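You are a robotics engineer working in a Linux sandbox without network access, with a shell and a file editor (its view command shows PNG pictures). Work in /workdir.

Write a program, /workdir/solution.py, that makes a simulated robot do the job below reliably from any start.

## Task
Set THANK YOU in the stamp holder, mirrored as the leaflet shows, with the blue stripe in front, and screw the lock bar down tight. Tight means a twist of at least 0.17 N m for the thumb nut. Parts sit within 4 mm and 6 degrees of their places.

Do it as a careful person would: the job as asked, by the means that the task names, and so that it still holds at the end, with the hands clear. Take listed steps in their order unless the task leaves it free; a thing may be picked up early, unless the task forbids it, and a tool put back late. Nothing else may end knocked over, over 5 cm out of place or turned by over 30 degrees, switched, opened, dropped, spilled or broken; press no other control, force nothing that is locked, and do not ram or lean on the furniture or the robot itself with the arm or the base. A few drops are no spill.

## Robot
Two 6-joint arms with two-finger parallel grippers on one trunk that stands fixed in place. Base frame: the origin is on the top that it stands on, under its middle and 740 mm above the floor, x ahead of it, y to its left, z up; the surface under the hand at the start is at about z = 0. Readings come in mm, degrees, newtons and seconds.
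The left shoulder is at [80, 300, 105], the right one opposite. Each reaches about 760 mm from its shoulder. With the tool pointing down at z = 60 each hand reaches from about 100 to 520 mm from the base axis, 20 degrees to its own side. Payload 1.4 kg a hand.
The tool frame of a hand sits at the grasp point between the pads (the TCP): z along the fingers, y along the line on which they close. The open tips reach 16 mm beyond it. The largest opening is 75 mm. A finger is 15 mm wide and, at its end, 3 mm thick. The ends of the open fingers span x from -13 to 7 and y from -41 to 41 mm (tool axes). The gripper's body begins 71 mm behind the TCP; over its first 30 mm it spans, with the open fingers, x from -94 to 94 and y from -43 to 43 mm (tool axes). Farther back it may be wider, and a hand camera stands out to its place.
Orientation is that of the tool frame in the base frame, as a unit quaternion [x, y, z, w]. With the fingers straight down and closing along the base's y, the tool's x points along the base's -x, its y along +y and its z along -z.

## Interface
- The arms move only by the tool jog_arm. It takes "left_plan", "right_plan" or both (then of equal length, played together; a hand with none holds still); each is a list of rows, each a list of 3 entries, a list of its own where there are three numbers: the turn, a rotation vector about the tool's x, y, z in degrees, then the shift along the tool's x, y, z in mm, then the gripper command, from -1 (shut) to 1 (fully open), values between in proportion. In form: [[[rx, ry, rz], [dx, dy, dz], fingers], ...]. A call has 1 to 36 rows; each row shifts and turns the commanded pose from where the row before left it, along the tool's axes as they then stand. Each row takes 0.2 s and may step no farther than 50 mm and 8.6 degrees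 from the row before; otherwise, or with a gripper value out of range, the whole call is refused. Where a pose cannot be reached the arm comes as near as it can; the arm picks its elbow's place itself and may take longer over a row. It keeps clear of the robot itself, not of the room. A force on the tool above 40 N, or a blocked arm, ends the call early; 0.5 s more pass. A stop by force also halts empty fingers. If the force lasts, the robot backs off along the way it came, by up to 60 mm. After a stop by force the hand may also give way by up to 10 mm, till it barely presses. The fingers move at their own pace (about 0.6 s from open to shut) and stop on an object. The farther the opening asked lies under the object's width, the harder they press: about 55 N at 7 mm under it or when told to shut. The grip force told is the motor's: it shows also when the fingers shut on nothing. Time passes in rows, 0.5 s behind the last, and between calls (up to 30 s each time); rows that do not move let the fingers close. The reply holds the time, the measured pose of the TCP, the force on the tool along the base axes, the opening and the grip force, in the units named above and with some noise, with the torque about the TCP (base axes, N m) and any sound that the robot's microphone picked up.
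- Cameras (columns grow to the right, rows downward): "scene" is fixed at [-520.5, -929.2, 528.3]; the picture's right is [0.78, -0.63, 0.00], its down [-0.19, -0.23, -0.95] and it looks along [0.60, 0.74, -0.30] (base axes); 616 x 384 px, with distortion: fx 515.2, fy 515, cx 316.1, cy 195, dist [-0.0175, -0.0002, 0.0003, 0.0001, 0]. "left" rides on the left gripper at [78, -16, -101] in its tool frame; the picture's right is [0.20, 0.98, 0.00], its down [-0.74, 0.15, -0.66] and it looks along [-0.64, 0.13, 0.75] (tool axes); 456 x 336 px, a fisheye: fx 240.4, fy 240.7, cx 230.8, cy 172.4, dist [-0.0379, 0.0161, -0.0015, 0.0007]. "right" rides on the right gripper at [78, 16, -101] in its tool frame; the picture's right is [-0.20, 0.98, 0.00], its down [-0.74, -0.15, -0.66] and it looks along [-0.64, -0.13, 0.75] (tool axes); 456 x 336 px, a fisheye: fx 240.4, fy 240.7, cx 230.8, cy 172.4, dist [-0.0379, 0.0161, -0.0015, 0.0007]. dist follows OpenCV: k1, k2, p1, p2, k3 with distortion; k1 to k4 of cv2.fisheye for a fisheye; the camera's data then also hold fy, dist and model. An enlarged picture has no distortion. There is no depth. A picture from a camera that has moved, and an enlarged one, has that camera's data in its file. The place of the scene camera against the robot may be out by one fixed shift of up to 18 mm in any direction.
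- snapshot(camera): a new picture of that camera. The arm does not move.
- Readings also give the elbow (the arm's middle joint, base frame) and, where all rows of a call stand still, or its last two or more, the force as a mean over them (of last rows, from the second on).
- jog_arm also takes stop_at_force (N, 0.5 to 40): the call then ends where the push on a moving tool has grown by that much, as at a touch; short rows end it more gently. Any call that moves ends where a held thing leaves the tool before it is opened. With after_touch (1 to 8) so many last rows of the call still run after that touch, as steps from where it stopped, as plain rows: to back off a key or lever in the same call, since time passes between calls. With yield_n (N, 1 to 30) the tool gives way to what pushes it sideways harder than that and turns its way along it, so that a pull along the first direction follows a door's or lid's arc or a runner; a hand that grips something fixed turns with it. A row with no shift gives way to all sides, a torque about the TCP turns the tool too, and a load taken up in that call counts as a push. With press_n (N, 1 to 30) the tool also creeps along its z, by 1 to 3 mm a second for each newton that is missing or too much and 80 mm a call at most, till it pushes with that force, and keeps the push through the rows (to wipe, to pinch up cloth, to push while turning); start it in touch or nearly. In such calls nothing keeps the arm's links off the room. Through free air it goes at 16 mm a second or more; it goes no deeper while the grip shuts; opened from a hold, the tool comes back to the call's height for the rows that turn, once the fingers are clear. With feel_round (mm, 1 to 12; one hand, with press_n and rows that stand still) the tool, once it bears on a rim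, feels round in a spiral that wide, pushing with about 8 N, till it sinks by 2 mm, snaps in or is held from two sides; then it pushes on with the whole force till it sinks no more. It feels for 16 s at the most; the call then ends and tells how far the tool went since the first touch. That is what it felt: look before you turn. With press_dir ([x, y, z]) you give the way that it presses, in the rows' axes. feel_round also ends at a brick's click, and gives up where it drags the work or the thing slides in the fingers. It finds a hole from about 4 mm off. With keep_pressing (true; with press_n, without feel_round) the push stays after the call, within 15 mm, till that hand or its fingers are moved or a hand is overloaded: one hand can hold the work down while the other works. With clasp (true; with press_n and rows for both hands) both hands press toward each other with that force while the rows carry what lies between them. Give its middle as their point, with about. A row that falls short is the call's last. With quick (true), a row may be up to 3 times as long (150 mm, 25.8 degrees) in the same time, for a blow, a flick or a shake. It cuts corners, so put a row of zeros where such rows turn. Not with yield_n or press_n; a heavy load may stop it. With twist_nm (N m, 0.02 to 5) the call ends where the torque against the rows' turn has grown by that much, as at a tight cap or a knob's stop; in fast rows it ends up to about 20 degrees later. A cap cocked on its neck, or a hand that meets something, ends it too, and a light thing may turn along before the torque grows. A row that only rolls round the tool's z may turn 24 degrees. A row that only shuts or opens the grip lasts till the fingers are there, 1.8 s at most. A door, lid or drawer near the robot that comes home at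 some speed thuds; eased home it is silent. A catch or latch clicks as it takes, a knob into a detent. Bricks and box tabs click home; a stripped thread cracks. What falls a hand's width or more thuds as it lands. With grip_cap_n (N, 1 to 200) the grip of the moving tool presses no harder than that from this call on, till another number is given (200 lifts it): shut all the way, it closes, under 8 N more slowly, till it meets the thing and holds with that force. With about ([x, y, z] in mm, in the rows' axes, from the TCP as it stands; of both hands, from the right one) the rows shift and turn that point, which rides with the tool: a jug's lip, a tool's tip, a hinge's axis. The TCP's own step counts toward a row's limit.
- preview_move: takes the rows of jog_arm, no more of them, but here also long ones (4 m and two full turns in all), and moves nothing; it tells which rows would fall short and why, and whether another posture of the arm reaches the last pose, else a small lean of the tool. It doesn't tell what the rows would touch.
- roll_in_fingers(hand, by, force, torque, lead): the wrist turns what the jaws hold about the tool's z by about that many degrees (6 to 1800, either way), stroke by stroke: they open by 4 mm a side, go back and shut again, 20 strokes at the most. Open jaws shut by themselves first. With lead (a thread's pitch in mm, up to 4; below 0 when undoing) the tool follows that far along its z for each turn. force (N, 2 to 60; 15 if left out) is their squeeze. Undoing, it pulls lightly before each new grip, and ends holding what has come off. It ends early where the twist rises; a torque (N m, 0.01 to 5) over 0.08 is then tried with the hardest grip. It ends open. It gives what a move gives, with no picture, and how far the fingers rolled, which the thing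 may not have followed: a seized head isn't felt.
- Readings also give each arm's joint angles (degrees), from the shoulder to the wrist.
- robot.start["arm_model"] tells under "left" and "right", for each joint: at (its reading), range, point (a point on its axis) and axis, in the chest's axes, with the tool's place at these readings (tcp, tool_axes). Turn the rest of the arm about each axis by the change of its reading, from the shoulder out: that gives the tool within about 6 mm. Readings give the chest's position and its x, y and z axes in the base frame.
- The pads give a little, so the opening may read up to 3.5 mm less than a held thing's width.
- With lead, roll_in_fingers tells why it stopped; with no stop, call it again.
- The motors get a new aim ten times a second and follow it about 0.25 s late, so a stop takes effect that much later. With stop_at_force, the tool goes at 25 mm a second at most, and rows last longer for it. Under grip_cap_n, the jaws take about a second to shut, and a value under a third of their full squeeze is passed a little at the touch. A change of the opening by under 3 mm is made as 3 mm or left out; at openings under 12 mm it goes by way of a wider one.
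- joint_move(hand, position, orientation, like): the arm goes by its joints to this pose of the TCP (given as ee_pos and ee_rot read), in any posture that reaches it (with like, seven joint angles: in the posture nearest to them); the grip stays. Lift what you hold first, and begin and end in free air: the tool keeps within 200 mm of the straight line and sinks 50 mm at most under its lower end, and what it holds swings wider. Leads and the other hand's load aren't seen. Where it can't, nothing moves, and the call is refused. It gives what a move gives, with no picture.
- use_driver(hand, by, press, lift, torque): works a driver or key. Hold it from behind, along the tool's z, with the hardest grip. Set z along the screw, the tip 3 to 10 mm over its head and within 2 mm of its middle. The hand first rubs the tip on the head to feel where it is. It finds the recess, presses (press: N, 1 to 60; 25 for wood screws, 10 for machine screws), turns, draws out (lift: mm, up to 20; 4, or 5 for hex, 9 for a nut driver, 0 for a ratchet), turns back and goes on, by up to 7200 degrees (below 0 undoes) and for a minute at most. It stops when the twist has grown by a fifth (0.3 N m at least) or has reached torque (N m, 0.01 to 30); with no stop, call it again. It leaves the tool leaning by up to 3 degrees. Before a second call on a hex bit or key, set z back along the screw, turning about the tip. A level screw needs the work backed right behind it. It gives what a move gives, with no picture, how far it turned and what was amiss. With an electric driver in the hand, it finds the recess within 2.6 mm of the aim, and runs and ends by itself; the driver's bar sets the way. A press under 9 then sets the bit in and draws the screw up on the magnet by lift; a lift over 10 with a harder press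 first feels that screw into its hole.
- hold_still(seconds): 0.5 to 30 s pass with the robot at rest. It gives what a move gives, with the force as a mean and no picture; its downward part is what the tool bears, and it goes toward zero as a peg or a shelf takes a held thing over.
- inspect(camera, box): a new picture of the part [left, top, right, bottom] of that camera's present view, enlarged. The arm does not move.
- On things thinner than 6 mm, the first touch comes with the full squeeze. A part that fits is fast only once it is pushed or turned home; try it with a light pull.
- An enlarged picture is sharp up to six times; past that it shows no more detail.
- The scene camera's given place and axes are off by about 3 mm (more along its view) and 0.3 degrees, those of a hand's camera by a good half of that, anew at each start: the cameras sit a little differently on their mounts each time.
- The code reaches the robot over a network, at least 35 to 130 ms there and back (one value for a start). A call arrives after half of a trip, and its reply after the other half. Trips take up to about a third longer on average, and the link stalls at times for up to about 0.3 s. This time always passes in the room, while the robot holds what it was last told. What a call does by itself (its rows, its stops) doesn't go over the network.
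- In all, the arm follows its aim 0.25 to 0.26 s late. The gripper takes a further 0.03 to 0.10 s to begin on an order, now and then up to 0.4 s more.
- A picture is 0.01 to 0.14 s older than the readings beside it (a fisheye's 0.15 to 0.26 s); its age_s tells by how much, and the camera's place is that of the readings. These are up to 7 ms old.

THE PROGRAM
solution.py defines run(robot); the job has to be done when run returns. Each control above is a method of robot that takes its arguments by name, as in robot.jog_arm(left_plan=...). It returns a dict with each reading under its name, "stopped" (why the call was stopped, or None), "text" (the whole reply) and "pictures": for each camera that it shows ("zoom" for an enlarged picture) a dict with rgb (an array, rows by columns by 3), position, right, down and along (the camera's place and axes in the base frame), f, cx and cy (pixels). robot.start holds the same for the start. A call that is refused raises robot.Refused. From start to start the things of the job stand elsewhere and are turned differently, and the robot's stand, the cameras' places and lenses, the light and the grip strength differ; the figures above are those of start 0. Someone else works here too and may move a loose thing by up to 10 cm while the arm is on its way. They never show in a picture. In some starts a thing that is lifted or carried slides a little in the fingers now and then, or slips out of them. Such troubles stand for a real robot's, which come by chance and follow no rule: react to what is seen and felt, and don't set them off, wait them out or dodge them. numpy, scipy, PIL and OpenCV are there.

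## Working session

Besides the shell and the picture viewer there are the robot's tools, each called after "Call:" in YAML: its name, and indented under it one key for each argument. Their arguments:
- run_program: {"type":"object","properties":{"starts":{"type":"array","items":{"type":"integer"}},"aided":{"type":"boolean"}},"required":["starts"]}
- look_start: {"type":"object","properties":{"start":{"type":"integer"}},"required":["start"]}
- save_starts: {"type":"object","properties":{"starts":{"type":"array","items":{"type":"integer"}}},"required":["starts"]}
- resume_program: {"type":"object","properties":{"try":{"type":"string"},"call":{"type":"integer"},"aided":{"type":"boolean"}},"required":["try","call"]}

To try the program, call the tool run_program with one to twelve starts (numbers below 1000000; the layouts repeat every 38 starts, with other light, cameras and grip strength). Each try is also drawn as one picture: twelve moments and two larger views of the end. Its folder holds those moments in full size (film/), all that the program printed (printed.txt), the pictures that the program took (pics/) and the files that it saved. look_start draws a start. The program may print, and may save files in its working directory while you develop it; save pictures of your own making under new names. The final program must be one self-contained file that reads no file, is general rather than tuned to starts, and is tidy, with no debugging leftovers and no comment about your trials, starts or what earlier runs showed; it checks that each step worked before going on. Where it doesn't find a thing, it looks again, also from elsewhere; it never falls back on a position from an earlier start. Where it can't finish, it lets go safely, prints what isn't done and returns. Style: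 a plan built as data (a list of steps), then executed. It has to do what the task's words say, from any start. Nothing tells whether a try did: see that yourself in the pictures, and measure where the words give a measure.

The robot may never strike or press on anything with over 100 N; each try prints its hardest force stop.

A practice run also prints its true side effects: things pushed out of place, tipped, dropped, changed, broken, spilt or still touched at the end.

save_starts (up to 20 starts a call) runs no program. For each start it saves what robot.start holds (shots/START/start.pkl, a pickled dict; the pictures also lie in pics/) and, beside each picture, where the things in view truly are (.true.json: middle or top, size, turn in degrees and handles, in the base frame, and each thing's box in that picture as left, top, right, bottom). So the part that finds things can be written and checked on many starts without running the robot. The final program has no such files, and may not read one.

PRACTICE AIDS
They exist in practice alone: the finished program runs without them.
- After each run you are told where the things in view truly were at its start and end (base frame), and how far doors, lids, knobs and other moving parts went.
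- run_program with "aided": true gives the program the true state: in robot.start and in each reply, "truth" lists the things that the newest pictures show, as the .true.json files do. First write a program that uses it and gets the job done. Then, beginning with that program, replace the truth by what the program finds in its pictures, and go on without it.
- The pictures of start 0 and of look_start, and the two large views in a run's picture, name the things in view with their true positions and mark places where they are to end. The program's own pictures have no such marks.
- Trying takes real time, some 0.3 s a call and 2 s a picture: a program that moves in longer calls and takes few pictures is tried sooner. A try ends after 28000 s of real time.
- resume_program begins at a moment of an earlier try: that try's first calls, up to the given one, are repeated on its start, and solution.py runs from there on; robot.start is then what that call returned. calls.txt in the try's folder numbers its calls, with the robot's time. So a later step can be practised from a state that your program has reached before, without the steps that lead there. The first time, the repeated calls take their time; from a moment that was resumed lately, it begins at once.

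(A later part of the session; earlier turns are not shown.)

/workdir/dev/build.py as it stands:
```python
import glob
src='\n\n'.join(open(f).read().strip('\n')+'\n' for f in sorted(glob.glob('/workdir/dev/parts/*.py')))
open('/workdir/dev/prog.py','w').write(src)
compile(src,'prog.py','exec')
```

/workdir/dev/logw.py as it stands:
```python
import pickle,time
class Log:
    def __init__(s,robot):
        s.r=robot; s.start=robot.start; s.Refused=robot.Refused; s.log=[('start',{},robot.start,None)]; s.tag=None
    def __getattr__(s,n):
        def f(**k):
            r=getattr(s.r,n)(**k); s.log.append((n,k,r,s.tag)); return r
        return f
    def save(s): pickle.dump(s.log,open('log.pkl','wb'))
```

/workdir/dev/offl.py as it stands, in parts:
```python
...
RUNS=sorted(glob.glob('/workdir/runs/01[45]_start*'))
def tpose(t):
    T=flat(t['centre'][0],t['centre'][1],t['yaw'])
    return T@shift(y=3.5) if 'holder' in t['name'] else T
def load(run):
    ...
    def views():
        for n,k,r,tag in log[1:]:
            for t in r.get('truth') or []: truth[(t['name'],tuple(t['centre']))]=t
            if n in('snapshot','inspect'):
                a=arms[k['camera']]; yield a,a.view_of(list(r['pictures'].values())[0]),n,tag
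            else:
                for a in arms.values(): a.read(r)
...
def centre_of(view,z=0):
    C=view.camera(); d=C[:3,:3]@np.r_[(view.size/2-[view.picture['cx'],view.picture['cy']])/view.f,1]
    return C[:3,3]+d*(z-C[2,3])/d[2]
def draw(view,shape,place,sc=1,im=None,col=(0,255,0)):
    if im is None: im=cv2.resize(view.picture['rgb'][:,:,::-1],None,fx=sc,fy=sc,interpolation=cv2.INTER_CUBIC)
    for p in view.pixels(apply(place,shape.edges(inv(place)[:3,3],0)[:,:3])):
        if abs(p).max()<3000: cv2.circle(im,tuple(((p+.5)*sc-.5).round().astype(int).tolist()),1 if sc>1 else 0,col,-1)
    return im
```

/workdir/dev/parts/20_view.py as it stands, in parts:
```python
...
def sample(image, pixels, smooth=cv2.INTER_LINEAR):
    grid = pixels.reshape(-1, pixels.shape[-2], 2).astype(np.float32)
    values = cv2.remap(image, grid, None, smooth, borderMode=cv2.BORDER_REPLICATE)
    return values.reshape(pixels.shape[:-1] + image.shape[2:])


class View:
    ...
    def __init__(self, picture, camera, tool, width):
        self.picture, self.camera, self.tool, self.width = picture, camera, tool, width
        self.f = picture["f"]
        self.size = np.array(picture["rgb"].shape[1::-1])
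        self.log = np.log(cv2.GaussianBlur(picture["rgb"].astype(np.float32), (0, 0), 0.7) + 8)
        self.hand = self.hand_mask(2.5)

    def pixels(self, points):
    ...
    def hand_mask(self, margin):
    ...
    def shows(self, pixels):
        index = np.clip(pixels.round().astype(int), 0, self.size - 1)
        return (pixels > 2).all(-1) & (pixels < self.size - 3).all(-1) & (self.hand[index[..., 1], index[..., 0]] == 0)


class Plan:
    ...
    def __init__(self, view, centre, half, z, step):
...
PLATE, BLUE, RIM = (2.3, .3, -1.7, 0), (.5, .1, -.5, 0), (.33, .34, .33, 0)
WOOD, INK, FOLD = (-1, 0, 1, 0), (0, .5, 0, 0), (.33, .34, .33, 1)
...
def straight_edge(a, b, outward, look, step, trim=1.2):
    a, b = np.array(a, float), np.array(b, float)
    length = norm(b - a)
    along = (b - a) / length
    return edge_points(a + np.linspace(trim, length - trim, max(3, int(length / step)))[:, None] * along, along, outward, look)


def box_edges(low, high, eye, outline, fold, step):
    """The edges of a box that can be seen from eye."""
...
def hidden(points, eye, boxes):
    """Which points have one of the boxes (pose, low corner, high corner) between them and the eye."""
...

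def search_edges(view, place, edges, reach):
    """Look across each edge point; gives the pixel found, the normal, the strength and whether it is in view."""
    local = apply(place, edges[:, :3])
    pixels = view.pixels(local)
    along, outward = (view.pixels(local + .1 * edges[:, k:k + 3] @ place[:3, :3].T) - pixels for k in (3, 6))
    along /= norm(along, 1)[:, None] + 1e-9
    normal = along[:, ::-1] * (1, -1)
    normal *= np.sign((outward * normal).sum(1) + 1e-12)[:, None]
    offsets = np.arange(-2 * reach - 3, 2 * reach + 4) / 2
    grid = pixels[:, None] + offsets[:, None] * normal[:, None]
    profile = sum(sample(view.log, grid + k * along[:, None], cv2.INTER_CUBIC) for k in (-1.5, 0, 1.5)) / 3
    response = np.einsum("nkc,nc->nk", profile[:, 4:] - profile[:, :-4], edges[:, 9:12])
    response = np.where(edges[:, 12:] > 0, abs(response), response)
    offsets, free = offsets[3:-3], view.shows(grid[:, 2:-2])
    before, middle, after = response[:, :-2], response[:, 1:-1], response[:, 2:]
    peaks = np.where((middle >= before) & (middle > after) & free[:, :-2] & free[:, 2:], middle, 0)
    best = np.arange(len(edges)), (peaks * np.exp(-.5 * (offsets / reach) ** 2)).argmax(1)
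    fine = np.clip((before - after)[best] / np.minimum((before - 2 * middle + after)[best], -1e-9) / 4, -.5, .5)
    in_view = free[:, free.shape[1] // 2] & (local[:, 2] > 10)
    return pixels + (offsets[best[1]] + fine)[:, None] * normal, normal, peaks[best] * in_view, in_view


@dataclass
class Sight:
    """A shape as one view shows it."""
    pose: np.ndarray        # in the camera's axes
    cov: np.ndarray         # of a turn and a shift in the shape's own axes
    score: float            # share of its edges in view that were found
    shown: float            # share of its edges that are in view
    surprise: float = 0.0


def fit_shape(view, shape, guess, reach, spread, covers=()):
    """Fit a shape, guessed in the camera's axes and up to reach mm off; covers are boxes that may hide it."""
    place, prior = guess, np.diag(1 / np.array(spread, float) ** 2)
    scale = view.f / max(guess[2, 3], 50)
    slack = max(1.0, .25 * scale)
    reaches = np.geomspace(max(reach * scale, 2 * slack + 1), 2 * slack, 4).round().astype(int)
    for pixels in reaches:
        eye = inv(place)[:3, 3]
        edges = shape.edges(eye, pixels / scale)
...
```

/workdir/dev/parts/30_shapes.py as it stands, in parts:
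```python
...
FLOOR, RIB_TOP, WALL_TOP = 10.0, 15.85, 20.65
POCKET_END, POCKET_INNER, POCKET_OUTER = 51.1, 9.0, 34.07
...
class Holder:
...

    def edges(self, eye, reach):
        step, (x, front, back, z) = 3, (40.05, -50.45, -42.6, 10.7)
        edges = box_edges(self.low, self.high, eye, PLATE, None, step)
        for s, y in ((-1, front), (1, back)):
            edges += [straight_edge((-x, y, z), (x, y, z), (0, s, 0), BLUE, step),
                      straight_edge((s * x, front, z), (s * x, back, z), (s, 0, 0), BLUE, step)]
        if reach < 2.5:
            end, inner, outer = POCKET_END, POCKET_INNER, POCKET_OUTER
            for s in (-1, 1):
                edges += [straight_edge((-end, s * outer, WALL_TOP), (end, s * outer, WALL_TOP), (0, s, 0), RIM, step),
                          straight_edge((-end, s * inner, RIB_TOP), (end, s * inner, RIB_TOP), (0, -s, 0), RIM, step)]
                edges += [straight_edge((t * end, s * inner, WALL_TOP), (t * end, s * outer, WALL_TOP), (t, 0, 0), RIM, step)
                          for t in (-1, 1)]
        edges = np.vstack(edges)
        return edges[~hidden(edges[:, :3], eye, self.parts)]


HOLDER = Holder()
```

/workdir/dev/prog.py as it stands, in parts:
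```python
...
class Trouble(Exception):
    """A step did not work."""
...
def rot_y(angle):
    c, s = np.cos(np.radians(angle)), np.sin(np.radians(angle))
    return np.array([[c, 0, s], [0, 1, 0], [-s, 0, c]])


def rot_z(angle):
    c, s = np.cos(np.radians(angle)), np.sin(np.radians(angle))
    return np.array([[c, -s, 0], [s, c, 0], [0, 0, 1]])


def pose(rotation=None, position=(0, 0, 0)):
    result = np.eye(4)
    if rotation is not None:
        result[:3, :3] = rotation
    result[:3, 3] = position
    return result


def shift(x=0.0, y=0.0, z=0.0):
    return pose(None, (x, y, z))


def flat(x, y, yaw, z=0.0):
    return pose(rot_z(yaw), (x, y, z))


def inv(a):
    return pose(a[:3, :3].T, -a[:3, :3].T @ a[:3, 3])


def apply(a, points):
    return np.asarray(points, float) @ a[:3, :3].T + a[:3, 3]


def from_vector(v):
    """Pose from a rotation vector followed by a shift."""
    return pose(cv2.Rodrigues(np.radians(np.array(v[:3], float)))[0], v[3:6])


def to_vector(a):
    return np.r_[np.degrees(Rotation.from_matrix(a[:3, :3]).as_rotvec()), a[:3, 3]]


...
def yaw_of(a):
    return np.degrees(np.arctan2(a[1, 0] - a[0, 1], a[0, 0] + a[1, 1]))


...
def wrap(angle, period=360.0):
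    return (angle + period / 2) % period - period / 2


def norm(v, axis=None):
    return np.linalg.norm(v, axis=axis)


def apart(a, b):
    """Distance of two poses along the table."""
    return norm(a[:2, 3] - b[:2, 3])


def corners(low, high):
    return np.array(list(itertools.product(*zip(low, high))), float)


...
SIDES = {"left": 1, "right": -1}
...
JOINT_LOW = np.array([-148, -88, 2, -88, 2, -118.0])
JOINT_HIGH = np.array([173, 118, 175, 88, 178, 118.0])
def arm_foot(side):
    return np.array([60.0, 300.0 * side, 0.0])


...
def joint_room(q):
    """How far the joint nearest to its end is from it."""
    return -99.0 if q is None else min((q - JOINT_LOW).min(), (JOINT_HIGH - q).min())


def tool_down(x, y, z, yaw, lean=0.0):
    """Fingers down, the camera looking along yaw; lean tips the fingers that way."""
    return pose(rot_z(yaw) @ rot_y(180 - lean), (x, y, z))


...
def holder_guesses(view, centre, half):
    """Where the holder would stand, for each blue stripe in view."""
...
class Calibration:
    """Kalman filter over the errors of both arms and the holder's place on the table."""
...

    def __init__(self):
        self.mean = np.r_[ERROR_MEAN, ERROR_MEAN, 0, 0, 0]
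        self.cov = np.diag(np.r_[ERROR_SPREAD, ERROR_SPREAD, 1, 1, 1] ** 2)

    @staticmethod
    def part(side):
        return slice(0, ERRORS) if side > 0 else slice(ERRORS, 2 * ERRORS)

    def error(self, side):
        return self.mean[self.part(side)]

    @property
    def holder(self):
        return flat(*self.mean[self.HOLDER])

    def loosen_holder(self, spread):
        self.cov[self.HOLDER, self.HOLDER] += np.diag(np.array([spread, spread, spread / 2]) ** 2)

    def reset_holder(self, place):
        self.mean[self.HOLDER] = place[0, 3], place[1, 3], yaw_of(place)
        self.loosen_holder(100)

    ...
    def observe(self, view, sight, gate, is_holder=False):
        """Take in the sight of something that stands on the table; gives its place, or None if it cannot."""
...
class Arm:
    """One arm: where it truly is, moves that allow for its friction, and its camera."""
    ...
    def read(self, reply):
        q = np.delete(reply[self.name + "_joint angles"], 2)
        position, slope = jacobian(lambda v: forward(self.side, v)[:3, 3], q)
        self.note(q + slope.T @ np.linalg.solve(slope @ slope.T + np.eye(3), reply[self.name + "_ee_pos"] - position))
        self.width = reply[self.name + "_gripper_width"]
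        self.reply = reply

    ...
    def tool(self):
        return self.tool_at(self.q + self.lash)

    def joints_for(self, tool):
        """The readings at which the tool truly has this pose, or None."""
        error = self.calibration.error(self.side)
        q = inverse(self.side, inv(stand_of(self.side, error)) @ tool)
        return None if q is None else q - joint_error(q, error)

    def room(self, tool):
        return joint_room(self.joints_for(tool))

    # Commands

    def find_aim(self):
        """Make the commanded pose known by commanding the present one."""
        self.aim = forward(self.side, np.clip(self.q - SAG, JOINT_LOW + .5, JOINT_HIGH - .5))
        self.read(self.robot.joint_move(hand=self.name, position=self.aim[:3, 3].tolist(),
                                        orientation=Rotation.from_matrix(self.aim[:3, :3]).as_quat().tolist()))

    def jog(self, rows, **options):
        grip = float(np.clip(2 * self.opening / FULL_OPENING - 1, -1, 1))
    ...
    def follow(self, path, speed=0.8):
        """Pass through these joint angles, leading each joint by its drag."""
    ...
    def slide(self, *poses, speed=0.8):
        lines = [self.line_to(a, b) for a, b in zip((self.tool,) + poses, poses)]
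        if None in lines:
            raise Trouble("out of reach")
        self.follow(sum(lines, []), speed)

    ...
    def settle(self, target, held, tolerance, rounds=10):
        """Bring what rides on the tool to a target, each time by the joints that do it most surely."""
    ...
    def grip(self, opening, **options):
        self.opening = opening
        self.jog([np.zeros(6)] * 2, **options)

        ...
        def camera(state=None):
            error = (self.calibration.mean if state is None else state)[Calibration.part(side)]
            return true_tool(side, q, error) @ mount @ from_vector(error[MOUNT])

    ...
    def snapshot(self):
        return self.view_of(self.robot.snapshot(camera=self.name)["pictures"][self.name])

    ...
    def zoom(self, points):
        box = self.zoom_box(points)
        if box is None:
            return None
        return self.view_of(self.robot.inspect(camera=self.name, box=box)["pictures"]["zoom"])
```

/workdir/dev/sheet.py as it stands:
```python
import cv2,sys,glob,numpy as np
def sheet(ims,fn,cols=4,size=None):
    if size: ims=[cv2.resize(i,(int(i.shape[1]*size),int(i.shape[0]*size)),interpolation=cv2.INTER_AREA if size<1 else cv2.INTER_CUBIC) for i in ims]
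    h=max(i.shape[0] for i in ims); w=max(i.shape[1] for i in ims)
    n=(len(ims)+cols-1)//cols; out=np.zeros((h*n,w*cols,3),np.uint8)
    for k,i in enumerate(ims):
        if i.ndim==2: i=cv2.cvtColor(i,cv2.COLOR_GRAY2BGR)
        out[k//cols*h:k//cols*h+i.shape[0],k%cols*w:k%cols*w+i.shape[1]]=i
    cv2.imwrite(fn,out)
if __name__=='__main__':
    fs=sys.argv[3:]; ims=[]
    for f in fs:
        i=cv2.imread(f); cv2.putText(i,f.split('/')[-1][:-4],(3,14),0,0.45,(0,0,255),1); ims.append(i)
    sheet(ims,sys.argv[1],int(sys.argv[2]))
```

View /tmp/a.png

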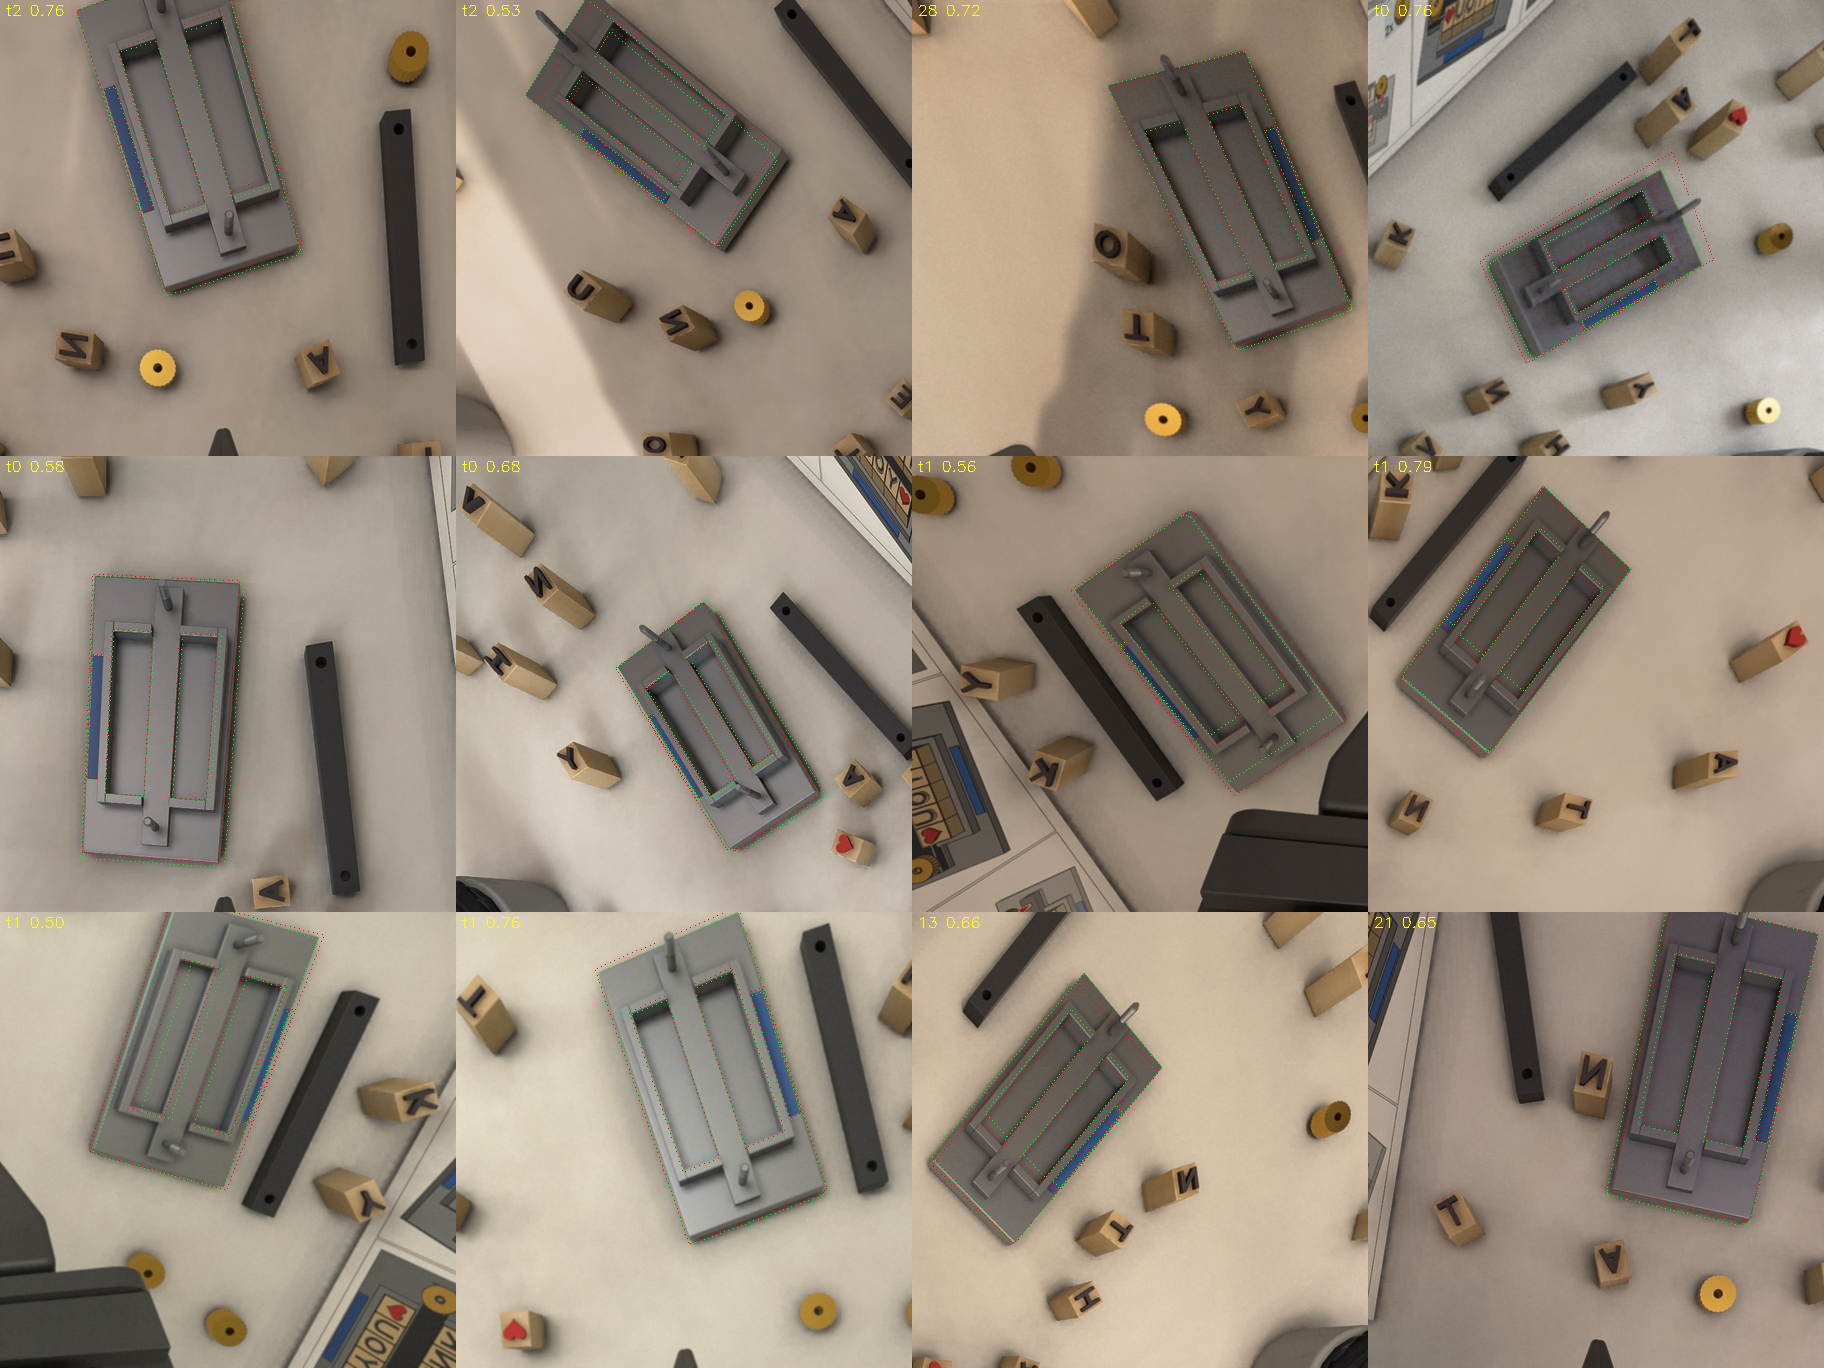

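```bash
cd /workdir/dev && python - <<'E'
p='parts/20_view.py'; s=open(p).read()
a=s.index('def search_edges'); 
s=s[:a]+'''def search_edges(view, place, edges, reach):
    """Look across each edge point.

    Gives how far off, in pixels, the likeliest edges lie and how clear they are, how a turn and
    shift of the shape would move the point across, and whether it is in view.
    """
    local = apply(place, edges[:, :3])
    pixels = view.pixels(local)
    along, outward = (view.pixels(local + .1 * edges[:, k:k + 3] @ place[:3, :3].T) - pixels for k in (3, 6))
    along /= norm(along, 1)[:, None] + 1e-9
    normal = along[:, ::-1] * (1, -1)
    normal *= np.sign((outward * normal).sum(1) + 1e-12)[:, None]
    offsets = np.arange(-2 * reach - 3, 2 * reach + 4) / 2
    grid = pixels[:, None] + offsets[:, None] * normal[:, None]
    profile = sum(sample(view.log, grid + k * along[:, None], cv2.INTER_CUBIC) for k in (-2, 0, 2)) / 3
    response = np.einsum("nkc,nc->nk", profile[:, 4:] - profile[:, :-4], edges[:, 9:12])
    response = np.where(edges[:, 12:] > 0, abs(response), response)
    free = view.shows(grid[:, 2:-2])
    in_view = free[:, free.shape[1] // 2] & (local[:, 2] > 10)
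    before, middle, after = response[:, :-2], response[:, 1:-1], response[:, 2:]
    peaks = np.where((middle >= before) & (middle > after) & free[:, :-2] & free[:, 2:], middle, 0)
    offsets = offsets[3:-3] + np.clip((before - after) / np.minimum(before - 2 * middle + after, -1e-9) / 4, -.5, .5)
    best = np.arange(len(edges))[:, None], np.argsort(-peaks)[:, :4]
    strength = np.maximum(peaks[best] - view.grain, 0) * in_view[:, None]
    depth = np.maximum(local[:, 2:], 10)
    slope = np.c_[normal, -(normal * local[:, :2]).sum(1, keepdims=True) / depth] * view.f / depth @ place[:3, :3]
    return offsets[best], strength / (strength + .06), np.c_[np.radians(np.cross(edges[:, :3], slope)), slope], in_view


@dataclass
class Sight:
    """A shape as one view shows it."""
    pose: np.ndarray        # in the camera's axes
    cov: np.ndarray         # of a turn and a shift in the shape's own axes
    score: float            # how well its edges in view were found, from 0 to 1
    shown: float            # share of its edges that are in view
    surprise: float = 0.0


def fit_shape(view, shape, guess, reach, spread, covers=()):
    """Fit a shape, guessed in the camera's axes and up to reach mm off; covers are boxes that may hide it."""
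    random = np.random.default_rng(0)
    place, prior = guess, np.diag(1 / np.array(spread, float) ** 2)
    scale = view.f / max(guess[2, 3], 50)
    slack = max(.8, .2 * scale)
    for pixels, count in zip(np.geomspace(max(reach * scale, 3 * slack), 3 * slack, 4), (24, 24, 12, 1)):
        edges = shape.edges(inv(place)[:3, 3])
        total = len(edges)
        edges = edges[~hidden(apply(place, edges[:, :3]), np.zeros(3), covers)]
        if len(edges) < 10:
            return Sight(guess, np.eye(6), 0.0, 0.0)
        offsets, clarity, slope, in_view = search_edges(view, place, edges, round(pixels))
        squares = (slope[:, :, None] * slope[:, None]).reshape(-1, 36)
        drift = to_vector(inv(guess) @ place)
        tries = random.multivariate_normal(np.zeros(6), np.linalg.inv(
            (in_view @ squares).reshape(6, 6) * 16 / (in_view.sum() + 1) / pixels ** 2 + prior), count)
        tries[0] = 0
        for width in np.geomspace(max(pixels / 3, slack), max(pixels / 8, slack), 5):
            miss = offsets - (tries @ slope.T)[..., None]
            match = clarity * np.exp(-.5 * (miss / width) ** 2)
            miss, match = np.take_along_axis(miss, match.argmax(2)[..., None], 2)[..., 0], match.max(2)
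            info = (match @ squares).reshape(-1, 6, 6) / width ** 2
            pull = (match * miss) @ slope / width ** 2 - (drift + tries) @ prior
            tries += np.linalg.solve(info + prior, pull[..., None])[..., 0]
        best = (match.sum(1) - ((drift + tries) ** 2 @ prior).sum(1)).argmax()
        place = place @ from_vector(tries[best])
    ray = np.r_[0, 0, 0, inv(place)[:3, 3] * .15 / shape.size]
    cov = (np.linalg.inv(info[best] / 2 + np.eye(6) * 1e-6) + np.outer(ray, ray)
           + np.diag([(15 / shape.size) ** 2] * 3 + [.02] * 3))
    return Sight(place, cov, match[best].sum() / max(in_view.sum(), 10), in_view.sum() / total)
'''
s=s.replace("""        self.hand = self.hand_mask(2.5)
""","""        self.grain = 2.5 * np.median(abs(self.log[2:, :, 1] - self.log[:-2, :, 1]))
        self.hand = self.hand_mask(2.5)
""")
open(p,'w').write(s)
p='parts/30_shapes.py'; s=open(p).read()
a=s.index('    def edges(self, eye, reach)'); b=s.index('HOLDER = Holder()')
s=s[:a]+'''    def __init__(self):
        step, (x, front, back, z) = 4, (40.05, -50.45, -42.6, 10.7)
        end, inner, outer, top = POCKET_END, POCKET_INNER, POCKET_OUTER, WALL_TOP
        lines = [((-x, front, z), (x, front, z), (0, -1, 0), BLUE), ((-x, back, z), (x, back, z), (0, 1, 0), BLUE)]
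        for s in (-1, 1):
            lines += [((s * x, front, z), (s * x, back, z), (s, 0, 0), BLUE),
                      ((-end, s * outer, top), (end, s * outer, top), (0, s, 0), RIM),
                      ((-57, s * 39.8, top), (57, s * 39.8, top), (0, -s, 0), FOLD),
                      ((-82.7, s * inner, RIB_TOP), (82.7, s * inner, RIB_TOP), (0, -s, 0), RIM),
                      ((s * 82.7, -inner, RIB_TOP), (s * 82.7, inner, RIB_TOP), (-s, 0, 0), FOLD)]
            for t in (-1, 1):
                lines += [((t * end, s * inner, top), (t * end, s * outer, top), (t, 0, 0), RIM),
                          ((t * 57, s * inner, top), (t * 57, s * 39.8, top), (-t, 0, 0), FOLD)]
        self.lines = np.vstack([straight_edge(*line, step) for line in lines])

    def edges(self, eye):
        edges = np.vstack(box_edges(self.low, self.high, eye, PLATE, FOLD, 4) + [self.lines])
        return edges[~hidden(edges[:, :3], eye, self.parts)]


'''+s[b:]
open(p,'w').write(s)
E
sed -i 's/shape.edges(inv(place)\[:3,3\],0)/shape.edges(inv(place)[:3,3])/' offl.py
cat > t1.py <<'E'
from offl import *
ims=[]
for run in RUNS:
    cal,arms,truth,views=load(run); H=[tpose(t) for t in truth.values() if 'holder' in t['name']][0]; found=False; out=[]; bad=[]
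    for a,v,n,tag in views:
        if n=='snapshot': continue
        for g in holder_guesses(v,centre_of(v),200):
            t0=time.time(); s=fit_shape(v,HOLDER,inv(v.camera())@g,10,[4,4,4,10,10,20]); dt=time.time()-t0
            if apart(g,H)>45: bad.append(s.score); continue
            if s.shown>.6:
                if not found: cal.reset_holder(v.camera()@s.pose); found=True
                ok=cal.observe(v,s,6,True) is not None
                out.append('%s %.2f/%.1f'%(a.name[0],s.score,s.surprise))
                if s.surprise>3.5:
                    im=draw(v,HOLDER,s.pose,1); cv2.putText(im,'%s %s'%(run[-2:],out[-1]),(5,15),0,.5,(0,255,255)); ims.append(im)
    print(run[-2:],out,np.sort(bad)[-3:],'%.2f %.3f'%(dt,v.grain))
print(len(ims)); sheet(ims[:8],'/tmp/a.png',4)
E
python t1.py
```

```text
t2 ['l 0.67/0.7', 'l 0.65/1.8', 'l 0.69/2.1', 'r 0.68/1.5', 'r 0.61/3.5', 'r 0.64/2.0'] [0.25 0.29 0.3 ] 0.03 0.020
28 ['l 0.54/1.0'] [0.24 0.29 0.34] 0.03 0.023
t0 ['l 0.57/1.7', 'l 0.57/3.6', 'l 0.57/1.7', 'r 0.54/1.1', 'r 0.55/1.9'] [0.3  0.32 0.5 ] 0.03 0.017
t1 ['l 0.64/0.3', 'l 0.64/3.3', 'l 0.64/3.2', 'r 0.62/1.3', 'r 0.50/3.0', 'r 0.58/2.6'] [0.21 0.21 0.24] 0.03 0.025
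13 ['l 0.64/1.8', 'l 0.63/1.7', 'l 0.66/2.4', 'r 0.65/1.6', 'r 0.59/2.3', 'r 0.59/2.2'] [0.29 0.33 0.38] 0.03 0.043
21 ['l 0.60/0.8', 'l 0.61/3.1', 'l 0.63/1.8', 'r 0.50/1.2'] [0.24 0.26 0.57] 0.03 0.017
31 ['l 0.64/0.7', 'l 0.65/2.4', 'r 0.65/1.0', 'r 0.56/1.0', 'r 0.58/1.5'] [0.22 0.24 0.25] 0.03 0.030
t9 ['l 0.56/1.0', 'l 0.58/1.9', 'r 0.60/2.8', 'r 0.56/2.7'] [0.29 0.33 0.37] 0.03 0.036
1
```

```bash
cd /workdir && python - <<'E'
p='dev/parts/60_arm.py'; s=open(p).read()
s=s.replace('''    # Commands
''','''    def joints_near(self, tool):
        """Readings for this place of the tool, with the fingers tipped outward as far as the wrist needs."""
        radial = tool[:2, 3] - arm_foot(self.side)[:2]
        swing = rot_z(np.degrees(np.arctan2(radial[1], radial[0])))
        for lean in range(0, 60, 2):
            q = self.joints_for(pose(swing @ rot_y(-lean) @ swing.T @ tool[:3, :3], tool[:3, 3]))
            if q is not None and joint_room(np.r_[q[:5], 0]) > 1.5:
                return np.clip(q, JOINT_LOW + 1, JOINT_HIGH - 1)
        raise Trouble("out of reach")

    def raised(self, tool, height):
        return self.joints_near(shift(z=max(height - tool[2, 3], 0)) @ tool)

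    # Commands
''')
open(p,'w').write(s)
E
cat > dev/exp.py <<'E'
import sys; sys.path.insert(0,'/workdir/dev')
from prog import *
from logw import Log
np.set_printoptions(precision=2,suppress=True,linewidth=200)
IN=lambda a:np.array([a,-5,97,84,55,90.]); OUT=lambda a:np.array([a,-5,97,84,125,-90.]); MID=lambda a:np.array([a,-5,90,84,90,0.])
def tpose(t):
    T=flat(t['centre'][0],t['centre'][1],t['yaw'])
    return T@shift(y=3.5) if 'holder' in t['name'] else T
class Rig:
    def __init__(s,robot):
        s.r=Log(robot); s.cal=Calibration(); s.arms=[Arm(s.r,n,s.cal) for n in SIDES]; s.found=False
    def truth(s):
        T={}
        for n,k,r,tag in s.r.log:
            for t in r.get('truth') or []: T[t['name'] if t['name'] not in('heart block','thumb nut') else (t['name'],round(t['centre'][0]/30),round(t['centre'][1]/30))]=t
        return list(T.values())
    def H(s): return [tpose(t) for t in s.truth() if 'holder' in t['name']][0]
    def world(s,t): return s.cal.holder@inv(s.H())@tpose(t)
    def start(s):
        for a in s.arms:
            a.opening=0; a.follow([np.r_[a.q[0],a.q[1]-15,a.q[2]+2,84,90,0],MID(a.q[0]),IN(0)])
        for a in s.arms:
            v=a.snapshot(); c=v.camera()[:2,3]
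            for g in holder_guesses(v,c,400):
                z=a.zoom(apply(g,corners((-110,-70,0),(110,70,20))))
                si=fit_shape(z,HOLDER,inv(z.camera())@g,12,[4,4,4,10,10,20])
                if si.score>.45 and si.shown>.4:
                    if not s.found: s.cal.reset_holder(z.camera()@si.pose); s.found=True
                    s.cal.observe(z,si,6,True); print('holder',a.name,si.score,si.shown,si.surprise); break
        for a in s.arms: s.park(a)
    def park(s,a):
        a.follow([a.raised(a.tool,130),MID(min(a.q[0],0)),MID(-30)])
    def travel(s,a,T,z=120):
        a.follow([a.raised(a.tool,z),a.raised(T,z),a.joints_near(T)])
    def see_holder(s,a,reach=6,covers=(),say=True):
        z=a.zoom(apply(s.cal.holder,corners((-100,-60,0),(100,55,20))))
        si=fit_shape(z,HOLDER,inv(z.camera())@s.cal.holder,reach,[2,2,2,6,6,6],covers)
        d=to_vector(inv(s.cal.holder)@z.camera()@si.pose)
        ok=si.score>.4 and s.cal.observe(z,si,6,True) is not None
        if say: print(' see',a.name,'%.2f %.2f %.1f'%(si.score,si.shown,si.surprise),d,ok)
        return ok
    def calibrate(s,a):
        c=s.cal.holder[:2,3]; rad=c-arm_foot(a.side)[:2]; az=np.degrees(np.arctan2(rad[1],rad[0])); a.opening=75
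        for k,(roll,z) in enumerate(((0,120),(-50,90),(-105,110),(50,90),(105,100))):
            s.travel(a,tool_down(*c,z,az+roll*a.side),110); s.see_holder(a,20 if k<2 else 8)
    def yaw_for(s,a,p,yaws,z):
        return max(yaws,key=lambda y:min(a.room(tool_down(p[0],p[1],z,y)),20)-.01*abs(wrap(y-np.degrees(np.arctan2(p[1]-300*a.side,p[0]-60)))))
E
cat > solution.py <<'E'
import sys; sys.path.insert(0,'/workdir/dev')
from exp import *
def run(robot):
    R=Rig(robot); R.start()
    for a in R.arms:
        R.calibrate(a); print(R.cal.error(a.side))
        for t in R.truth():
            p=R.world(t)[:3,3]
            if not any(k in t['name'] for k in('block','nut','bar')) or p[1]*a.side<0 or p[1]<-290: continue
            rad=p[:2]-arm_foot(a.side)[:2]; az=np.degrees(np.arctan2(rad[1],rad[0]))
            for k,(roll,ahead) in enumerate(((0,45),(60,0))):
                R.travel(a,flat(p[0],p[1],az+roll)@tool_down(ahead,0,65,0),80)
                R.r.tag=dict(t=t,place=R.world(t),cal=R.cal.mean.copy()); h=100 if 'bar' in t['name'] else 20
                v=a.zoom(p+corners((-h,-h,0),(h,h,33))); R.r.tag=None
        R.park(a)
    a=R.arms[0]; H=R.cal.holder; yaw=R.yaw_for(a,H[:3,3],[yaw_of(H),yaw_of(H)+180],30)
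    R.travel(a,tool_down(*H[:2,3],80,yaw)); R.see_holder(a); H=R.cal.holder
    a.opening=36; T=tool_down(*H[:2,3],45,yaw); a.slide(T); print(a.settle(T,np.eye(4),np.array([1,1,1,1,1,1.5])),a.miss(T,np.eye(4)))
    T=tool_down(*H[:2,3],26.5,yaw); a.slide(T); print(a.settle(T,np.eye(4),np.array([1,1,1,2,2,.7]),4),a.miss(T,np.eye(4)))
    a.grip(0); print(a.reply['text'][-700:])
    try:
        a.slide(tool_down(*H[:2,3],50,yaw)); print(a.tool[:3,3],a.reply['left_force'],a.width); a.snapshot(); robot.snapshot(camera='scene')
        a.slide(tool_down(*H[:2,3],50,yaw+45)); a.slide(tool_down(*H[:2,3],25,yaw+45)); print(a.tool[:3,3],a.width)
    except Trouble as e: print(e)
    a.grip(36); a.slide(tool_down(*H[:2,3],90,yaw+45)); a.snapshot(); R.park(a)
    R.r.save()
E
python dev/build.py
```

```text
(no output)
```

Call:
run_program:
  starts: [21]
  aided: true

```text
start 21: the program crashed; ended at 97 s after 48 calls; force stops 0; side effects: none; picture: runs/016_start21/film.png
truly, at the start (base frame, mm): stamp holder middle [286.0, -40.0, 21.0], turned -90.0 degrees; letter t block middle [431.0, 91.0, 17.0], turned -140.0 degrees; letter h block middle [171.0, -64.0, 17.0], turned -17.0 degrees; letter a block middle [324.0, 99.0, 17.0], turned 23.0 degrees; letter n block middle [360.0, -9.0, 17.0], turned 179.0 degrees; letter k block middle [55.0, 154.0, 17.0], turned -73.0 degrees; heart block middle [173.0, -137.0, 17.0], turned 44.0 degrees; letter y block middle [102.0, -41.0, 17.0], turned -139.0 degrees; letter o block middle [177.0, 80.0, 17.0], turned 22.0 degrees; letter u block middle [184.0, -201.0, 17.0], turned -99.0 degrees; heart block middle [178.0, 8.0, 17.0], turned 0.0 degrees; lock bar middle [429.0, -76.0, 6.0], turned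 -70.0 degrees; thumb nut middle [248.0, 102.0, 7.0], turned 164.0 degrees; thumb nut middle [127.0, -126.0, 7.0], turned -83.0 degrees; lantern post middle [385.0, -433.0, 80.0], turned 90.0 degrees; letter e block middle [275.0, -295.0, 17.0], turned -87.0 degrees
truly, at the end (base frame, mm): stamp holder middle [286.0, -40.0, 21.0], turned -90.0 degrees; letter t block middle [431.0, 91.0, 17.0], turned -140.0 degrees; letter h block middle [171.0, -64.0, 17.0], turned -17.0 degrees; letter a block middle [324.0, 99.0, 17.0], turned 23.0 degrees; letter n block middle [360.0, -9.0, 17.0], turned 179.0 degrees; letter k block middle [55.0, 154.0, 17.0], turned -73.0 degrees; heart block middle [173.0, -137.0, 17.0], turned 44.0 degrees; letter y block middle [102.0, -41.0, 17.0], turned -139.0 degrees; letter o block middle [177.0, 80.0, 17.0], turned 22.0 degrees; letter u block middle [184.0, -201.0, 17.0], turned -99.0 degrees; heart block middle [178.0, 8.0, 17.0], turned 0.0 degrees; lock bar middle [429.0, -76.0, 6.0], turned -70.0 degrees; thumb nut middle [248.0, 102.0, 7.0], turned 164.0 degrees; thumb nut middle [127.0, -126.0, 7.0], turned -83.0 degrees; letter v block middle [275.0, 215.0, 17.0], turned -89.0 degrees; doily panel middle [235.0, -461.0, 59.0], turned 0.0 degrees
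truly, parts that move: pink mailer right lid wing turns from 90 (shut) to 0 (open) degrees: 0 at the start, 0 to 0 on the way, 0 at the end; pink mailer right back ear turns from 90 (shut) to 0 (open) degrees: 0 at the start, 0 to 0 on the way, 0 at the end
holder left 0.5473138285398546 0.8796498905908097 0.7488433107687836
 see left 0.63 1.00 2.3 [ -0.42   1.68   0.23 -13.79  13.75  -2.43] True
 see left 0.55 0.89 3.0 [-0.41  0.48 -0.18 -1.14 -4.87 -0.1 ] True
 see left 0.57 0.98 2.3 [-0.08  0.02  0.16 -0.    3.24  0.76] True
 see left 0.65 0.89 3.1 [ 0.03 -0.64 -0.41  2.96 -2.45  0.49] True
 see left 0.63 0.96 3.4 [-0.15 -0.73 -0.56  1.8  -2.02  0.63] True
[ 0.16  1.28 -0.29 -3.08  0.47  0.96 -0.03 -1.3  -0.    1.42 -0.   -2.75 -0.24  0.   -0.02  0.14  1.42 -0.05  1.22 -0.19  0.04  0.02  0.03  0.12  0.13]
Traceback (most recent call last):
  File "solution.py", line 8, in run
    p=R.world(t)[:3,3]
      ~~~~~~~^^^
  File "/workdir/dev/exp.py", line 18, in world
    def world(s,t): return s.cal.holder@inv(s.H())@tpose(t)
                                                   ~~~~~^^^
  File "/workdir/dev/exp.py", line 7, in tpose
    T=flat(t['centre'][0],t['centre'][1],t['yaw'])
                                         ~^^^^^^^
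KeyError: 'yaw'
```

```bash
cd /workdir && sed -i "s/t\['yaw'\])/t.get('yaw',0))/" dev/exp.py
```

```text
(no output)
```

Call:
run_program:
  starts: [21]
  aided: true

```text
start 21: the program crashed; ended at 191 s after 89 calls; force stops 0; side effects: none; picture: runs/017_start21/film.png
truly, at the start (base frame, mm): stamp holder middle [286.0, -40.0, 21.0], turned -90.0 degrees; letter t block middle [431.0, 91.0, 17.0], turned -140.0 degrees; letter h block middle [171.0, -64.0, 17.0], turned -17.0 degrees; letter a block middle [324.0, 99.0, 17.0], turned 23.0 degrees; letter n block middle [360.0, -9.0, 17.0], turned 179.0 degrees; letter k block middle [55.0, 154.0, 17.0], turned -73.0 degrees; heart block middle [173.0, -137.0, 17.0], turned 44.0 degrees; letter y block middle [102.0, -41.0, 17.0], turned -139.0 degrees; letter o block middle [177.0, 80.0, 17.0], turned 22.0 degrees; letter u block middle [184.0, -201.0, 17.0], turned -99.0 degrees; heart block middle [178.0, 8.0, 17.0], turned 0.0 degrees; lock bar middle [429.0, -76.0, 6.0], turned -70.0 degrees; thumb nut middle [248.0, 102.0, 7.0], turned 164.0 degrees; thumb nut middle [127.0, -126.0, 7.0], turned -83.0 degrees; lantern post middle [385.0, -433.0, 80.0], turned 90.0 degrees; letter e block middle [275.0, -295.0, 17.0], turned -87.0 degrees
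truly, at the end (base frame, mm): stamp holder middle [286.0, -40.0, 21.0], turned -90.0 degrees; letter t block middle [431.0, 91.0, 17.0], turned -140.0 degrees; letter h block middle [171.0, -64.0, 17.0], turned -17.0 degrees; letter a block middle [324.0, 99.0, 17.0], turned 23.0 degrees; letter n block middle [360.0, -9.0, 17.0], turned 179.0 degrees; letter k block middle [55.0, 154.0, 17.0], turned -73.0 degrees; heart block middle [173.0, -137.0, 17.0], turned 44.0 degrees; letter y block middle [102.0, -41.0, 17.0], turned -139.0 degrees; letter o block middle [177.0, 80.0, 17.0], turned 22.0 degrees; letter u block middle [184.0, -201.0, 17.0], turned -99.0 degrees; heart block middle [178.0, 8.0, 17.0], turned 0.0 degrees; lock bar middle [429.0, -76.0, 6.0], turned -70.0 degrees; thumb nut middle [248.0, 102.0, 7.0], turned 164.0 degrees; thumb nut middle [127.0, -126.0, 7.0], turned -83.0 degrees; letter l block middle [210.0, -295.0, 17.0], turned -97.0 degrees; letter e block middle [275.0, -295.0, 17.0], turned -87.0 degrees
truly, parts that move: pink mailer right lid wing turns from 90 (shut) to 0 (open) degrees: 0 at the start, 0 to 0 on the way, 0 at the end; pink mailer right back ear turns from 90 (shut) to 0 (open) degrees: 0 at the start, 0 to 0 on the way, 0 at the end
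holder left 0.5460899239413634 0.8796498905908097 0.8015653973191779
 see left 0.63 1.00 2.3 [ -0.32   1.51   0.25 -12.63  14.78  -1.95] True
 see left 0.55 0.88 2.7 [-0.54  0.51  0.17 -3.66 -2.27  0.04] True
 see left 0.57 0.98 1.4 [ 0.06  0.13  0.01 -0.2   1.47  1.  ] True
 see left 0.65 0.88 3.3 [ 0.18 -0.69 -0.42  3.09 -2.43 -0.16] True
 see left 0.64 0.95 3.2 [-0.12 -0.67 -0.5   1.44 -2.06  0.33] True
[ 0.11  1.23 -0.4  -3.06  0.44  0.97  0.13 -1.26 -0.    1.38 -0.   -2.61 -0.16  0.   -0.01 -0.04  1.74 -0.22  1.23 -0.18  0.02  0.01  0.02  0.11  0.11]
 see right 0.18 0.97 0.0 [-1.21 -1.11  0.58 -0.27  3.79 -3.18] False
 see right 0.46 0.85 1.1 [ -0.64   0.01   1.07  -0.49 -15.52  -5.77] True
 see right 0.43 0.98 1.7 [ 0.64 -0.27  0.02 -0.88  2.62  0.42] True
 see right 0.63 0.96 2.4 [ 0.43  0.46  0.46 -2.44 -1.11  0.81] True
 see right 0.54 0.94 4.0 [-0.73  0.81  0.32 -3.12 -2.87  1.32] True
[-0.29  1.25 -0.2   0.74  1.    1.29  0.25 -0.98 -0.    7.93 -0.15 -2.07 -0.39 -0.07 -0.08  0.64  1.97  1.23  1.11 -0.19  0.04  0.02 -0.    0.2   0.05]
Traceback (most recent call last):
  File "solution.py", line 17, in run
    R.travel(a,tool_down(*H[:2,3],80,yaw)); R.see_holder(a); H=R.cal.holder
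    ~~~~~~~~^^^^^^^^^^^^^^^^^^^^^^^^^^^^^^
  File "/workdir/dev/exp.py", line 34, in travel
    a.follow([a.raised(a.tool,z),a.raised(T,z),a.joints_near(T)])
    ~~~~~~~~^^^^^^^^^^^^^^^^^^^^^^^^^^^^^^^^^^^^^^^^^^^^^^^^^^^^^
  File "/workdir/dev/prog.py", line 645, in follow
    self.send(aims + [aims[-1]] * 2 + [points[-1] - SAG])
    ~~~~~~~~~^^^^^^^^^^^^^^^^^^^^^^^^^^^^^^^^^^^^^^^^^^^^
  File "/workdir/dev/prog.py", line 631, in send
    self.jog(rows[k:k + CALL_ROWS], **options)
    ~~~~~~~~^^^^^^^^^^^^^^^^^^^^^^^^^^^^^^^^^^
  File "/workdir/dev/prog.py", line 617, in jog
    raise Interrupted(self.reply["stopped"])
prog.Interrupted: stopped in row 21 (right hand): the arm was blocked (forearm on the other arm); the commanded pose is now the measured one
```

```bash
cd /workdir && tail -8 runs/017_start21/calls.txt | cut -c1-260
```

```text
82 172.1 s jog_arm
83 172.2 s inspect
84 176.8 s jog_arm
85 176.9 s inspect
86 182.7 s jog_arm
87 182.8 s inspect
88 185.6 s jog_arm
89 190.6 s jog_arm
```

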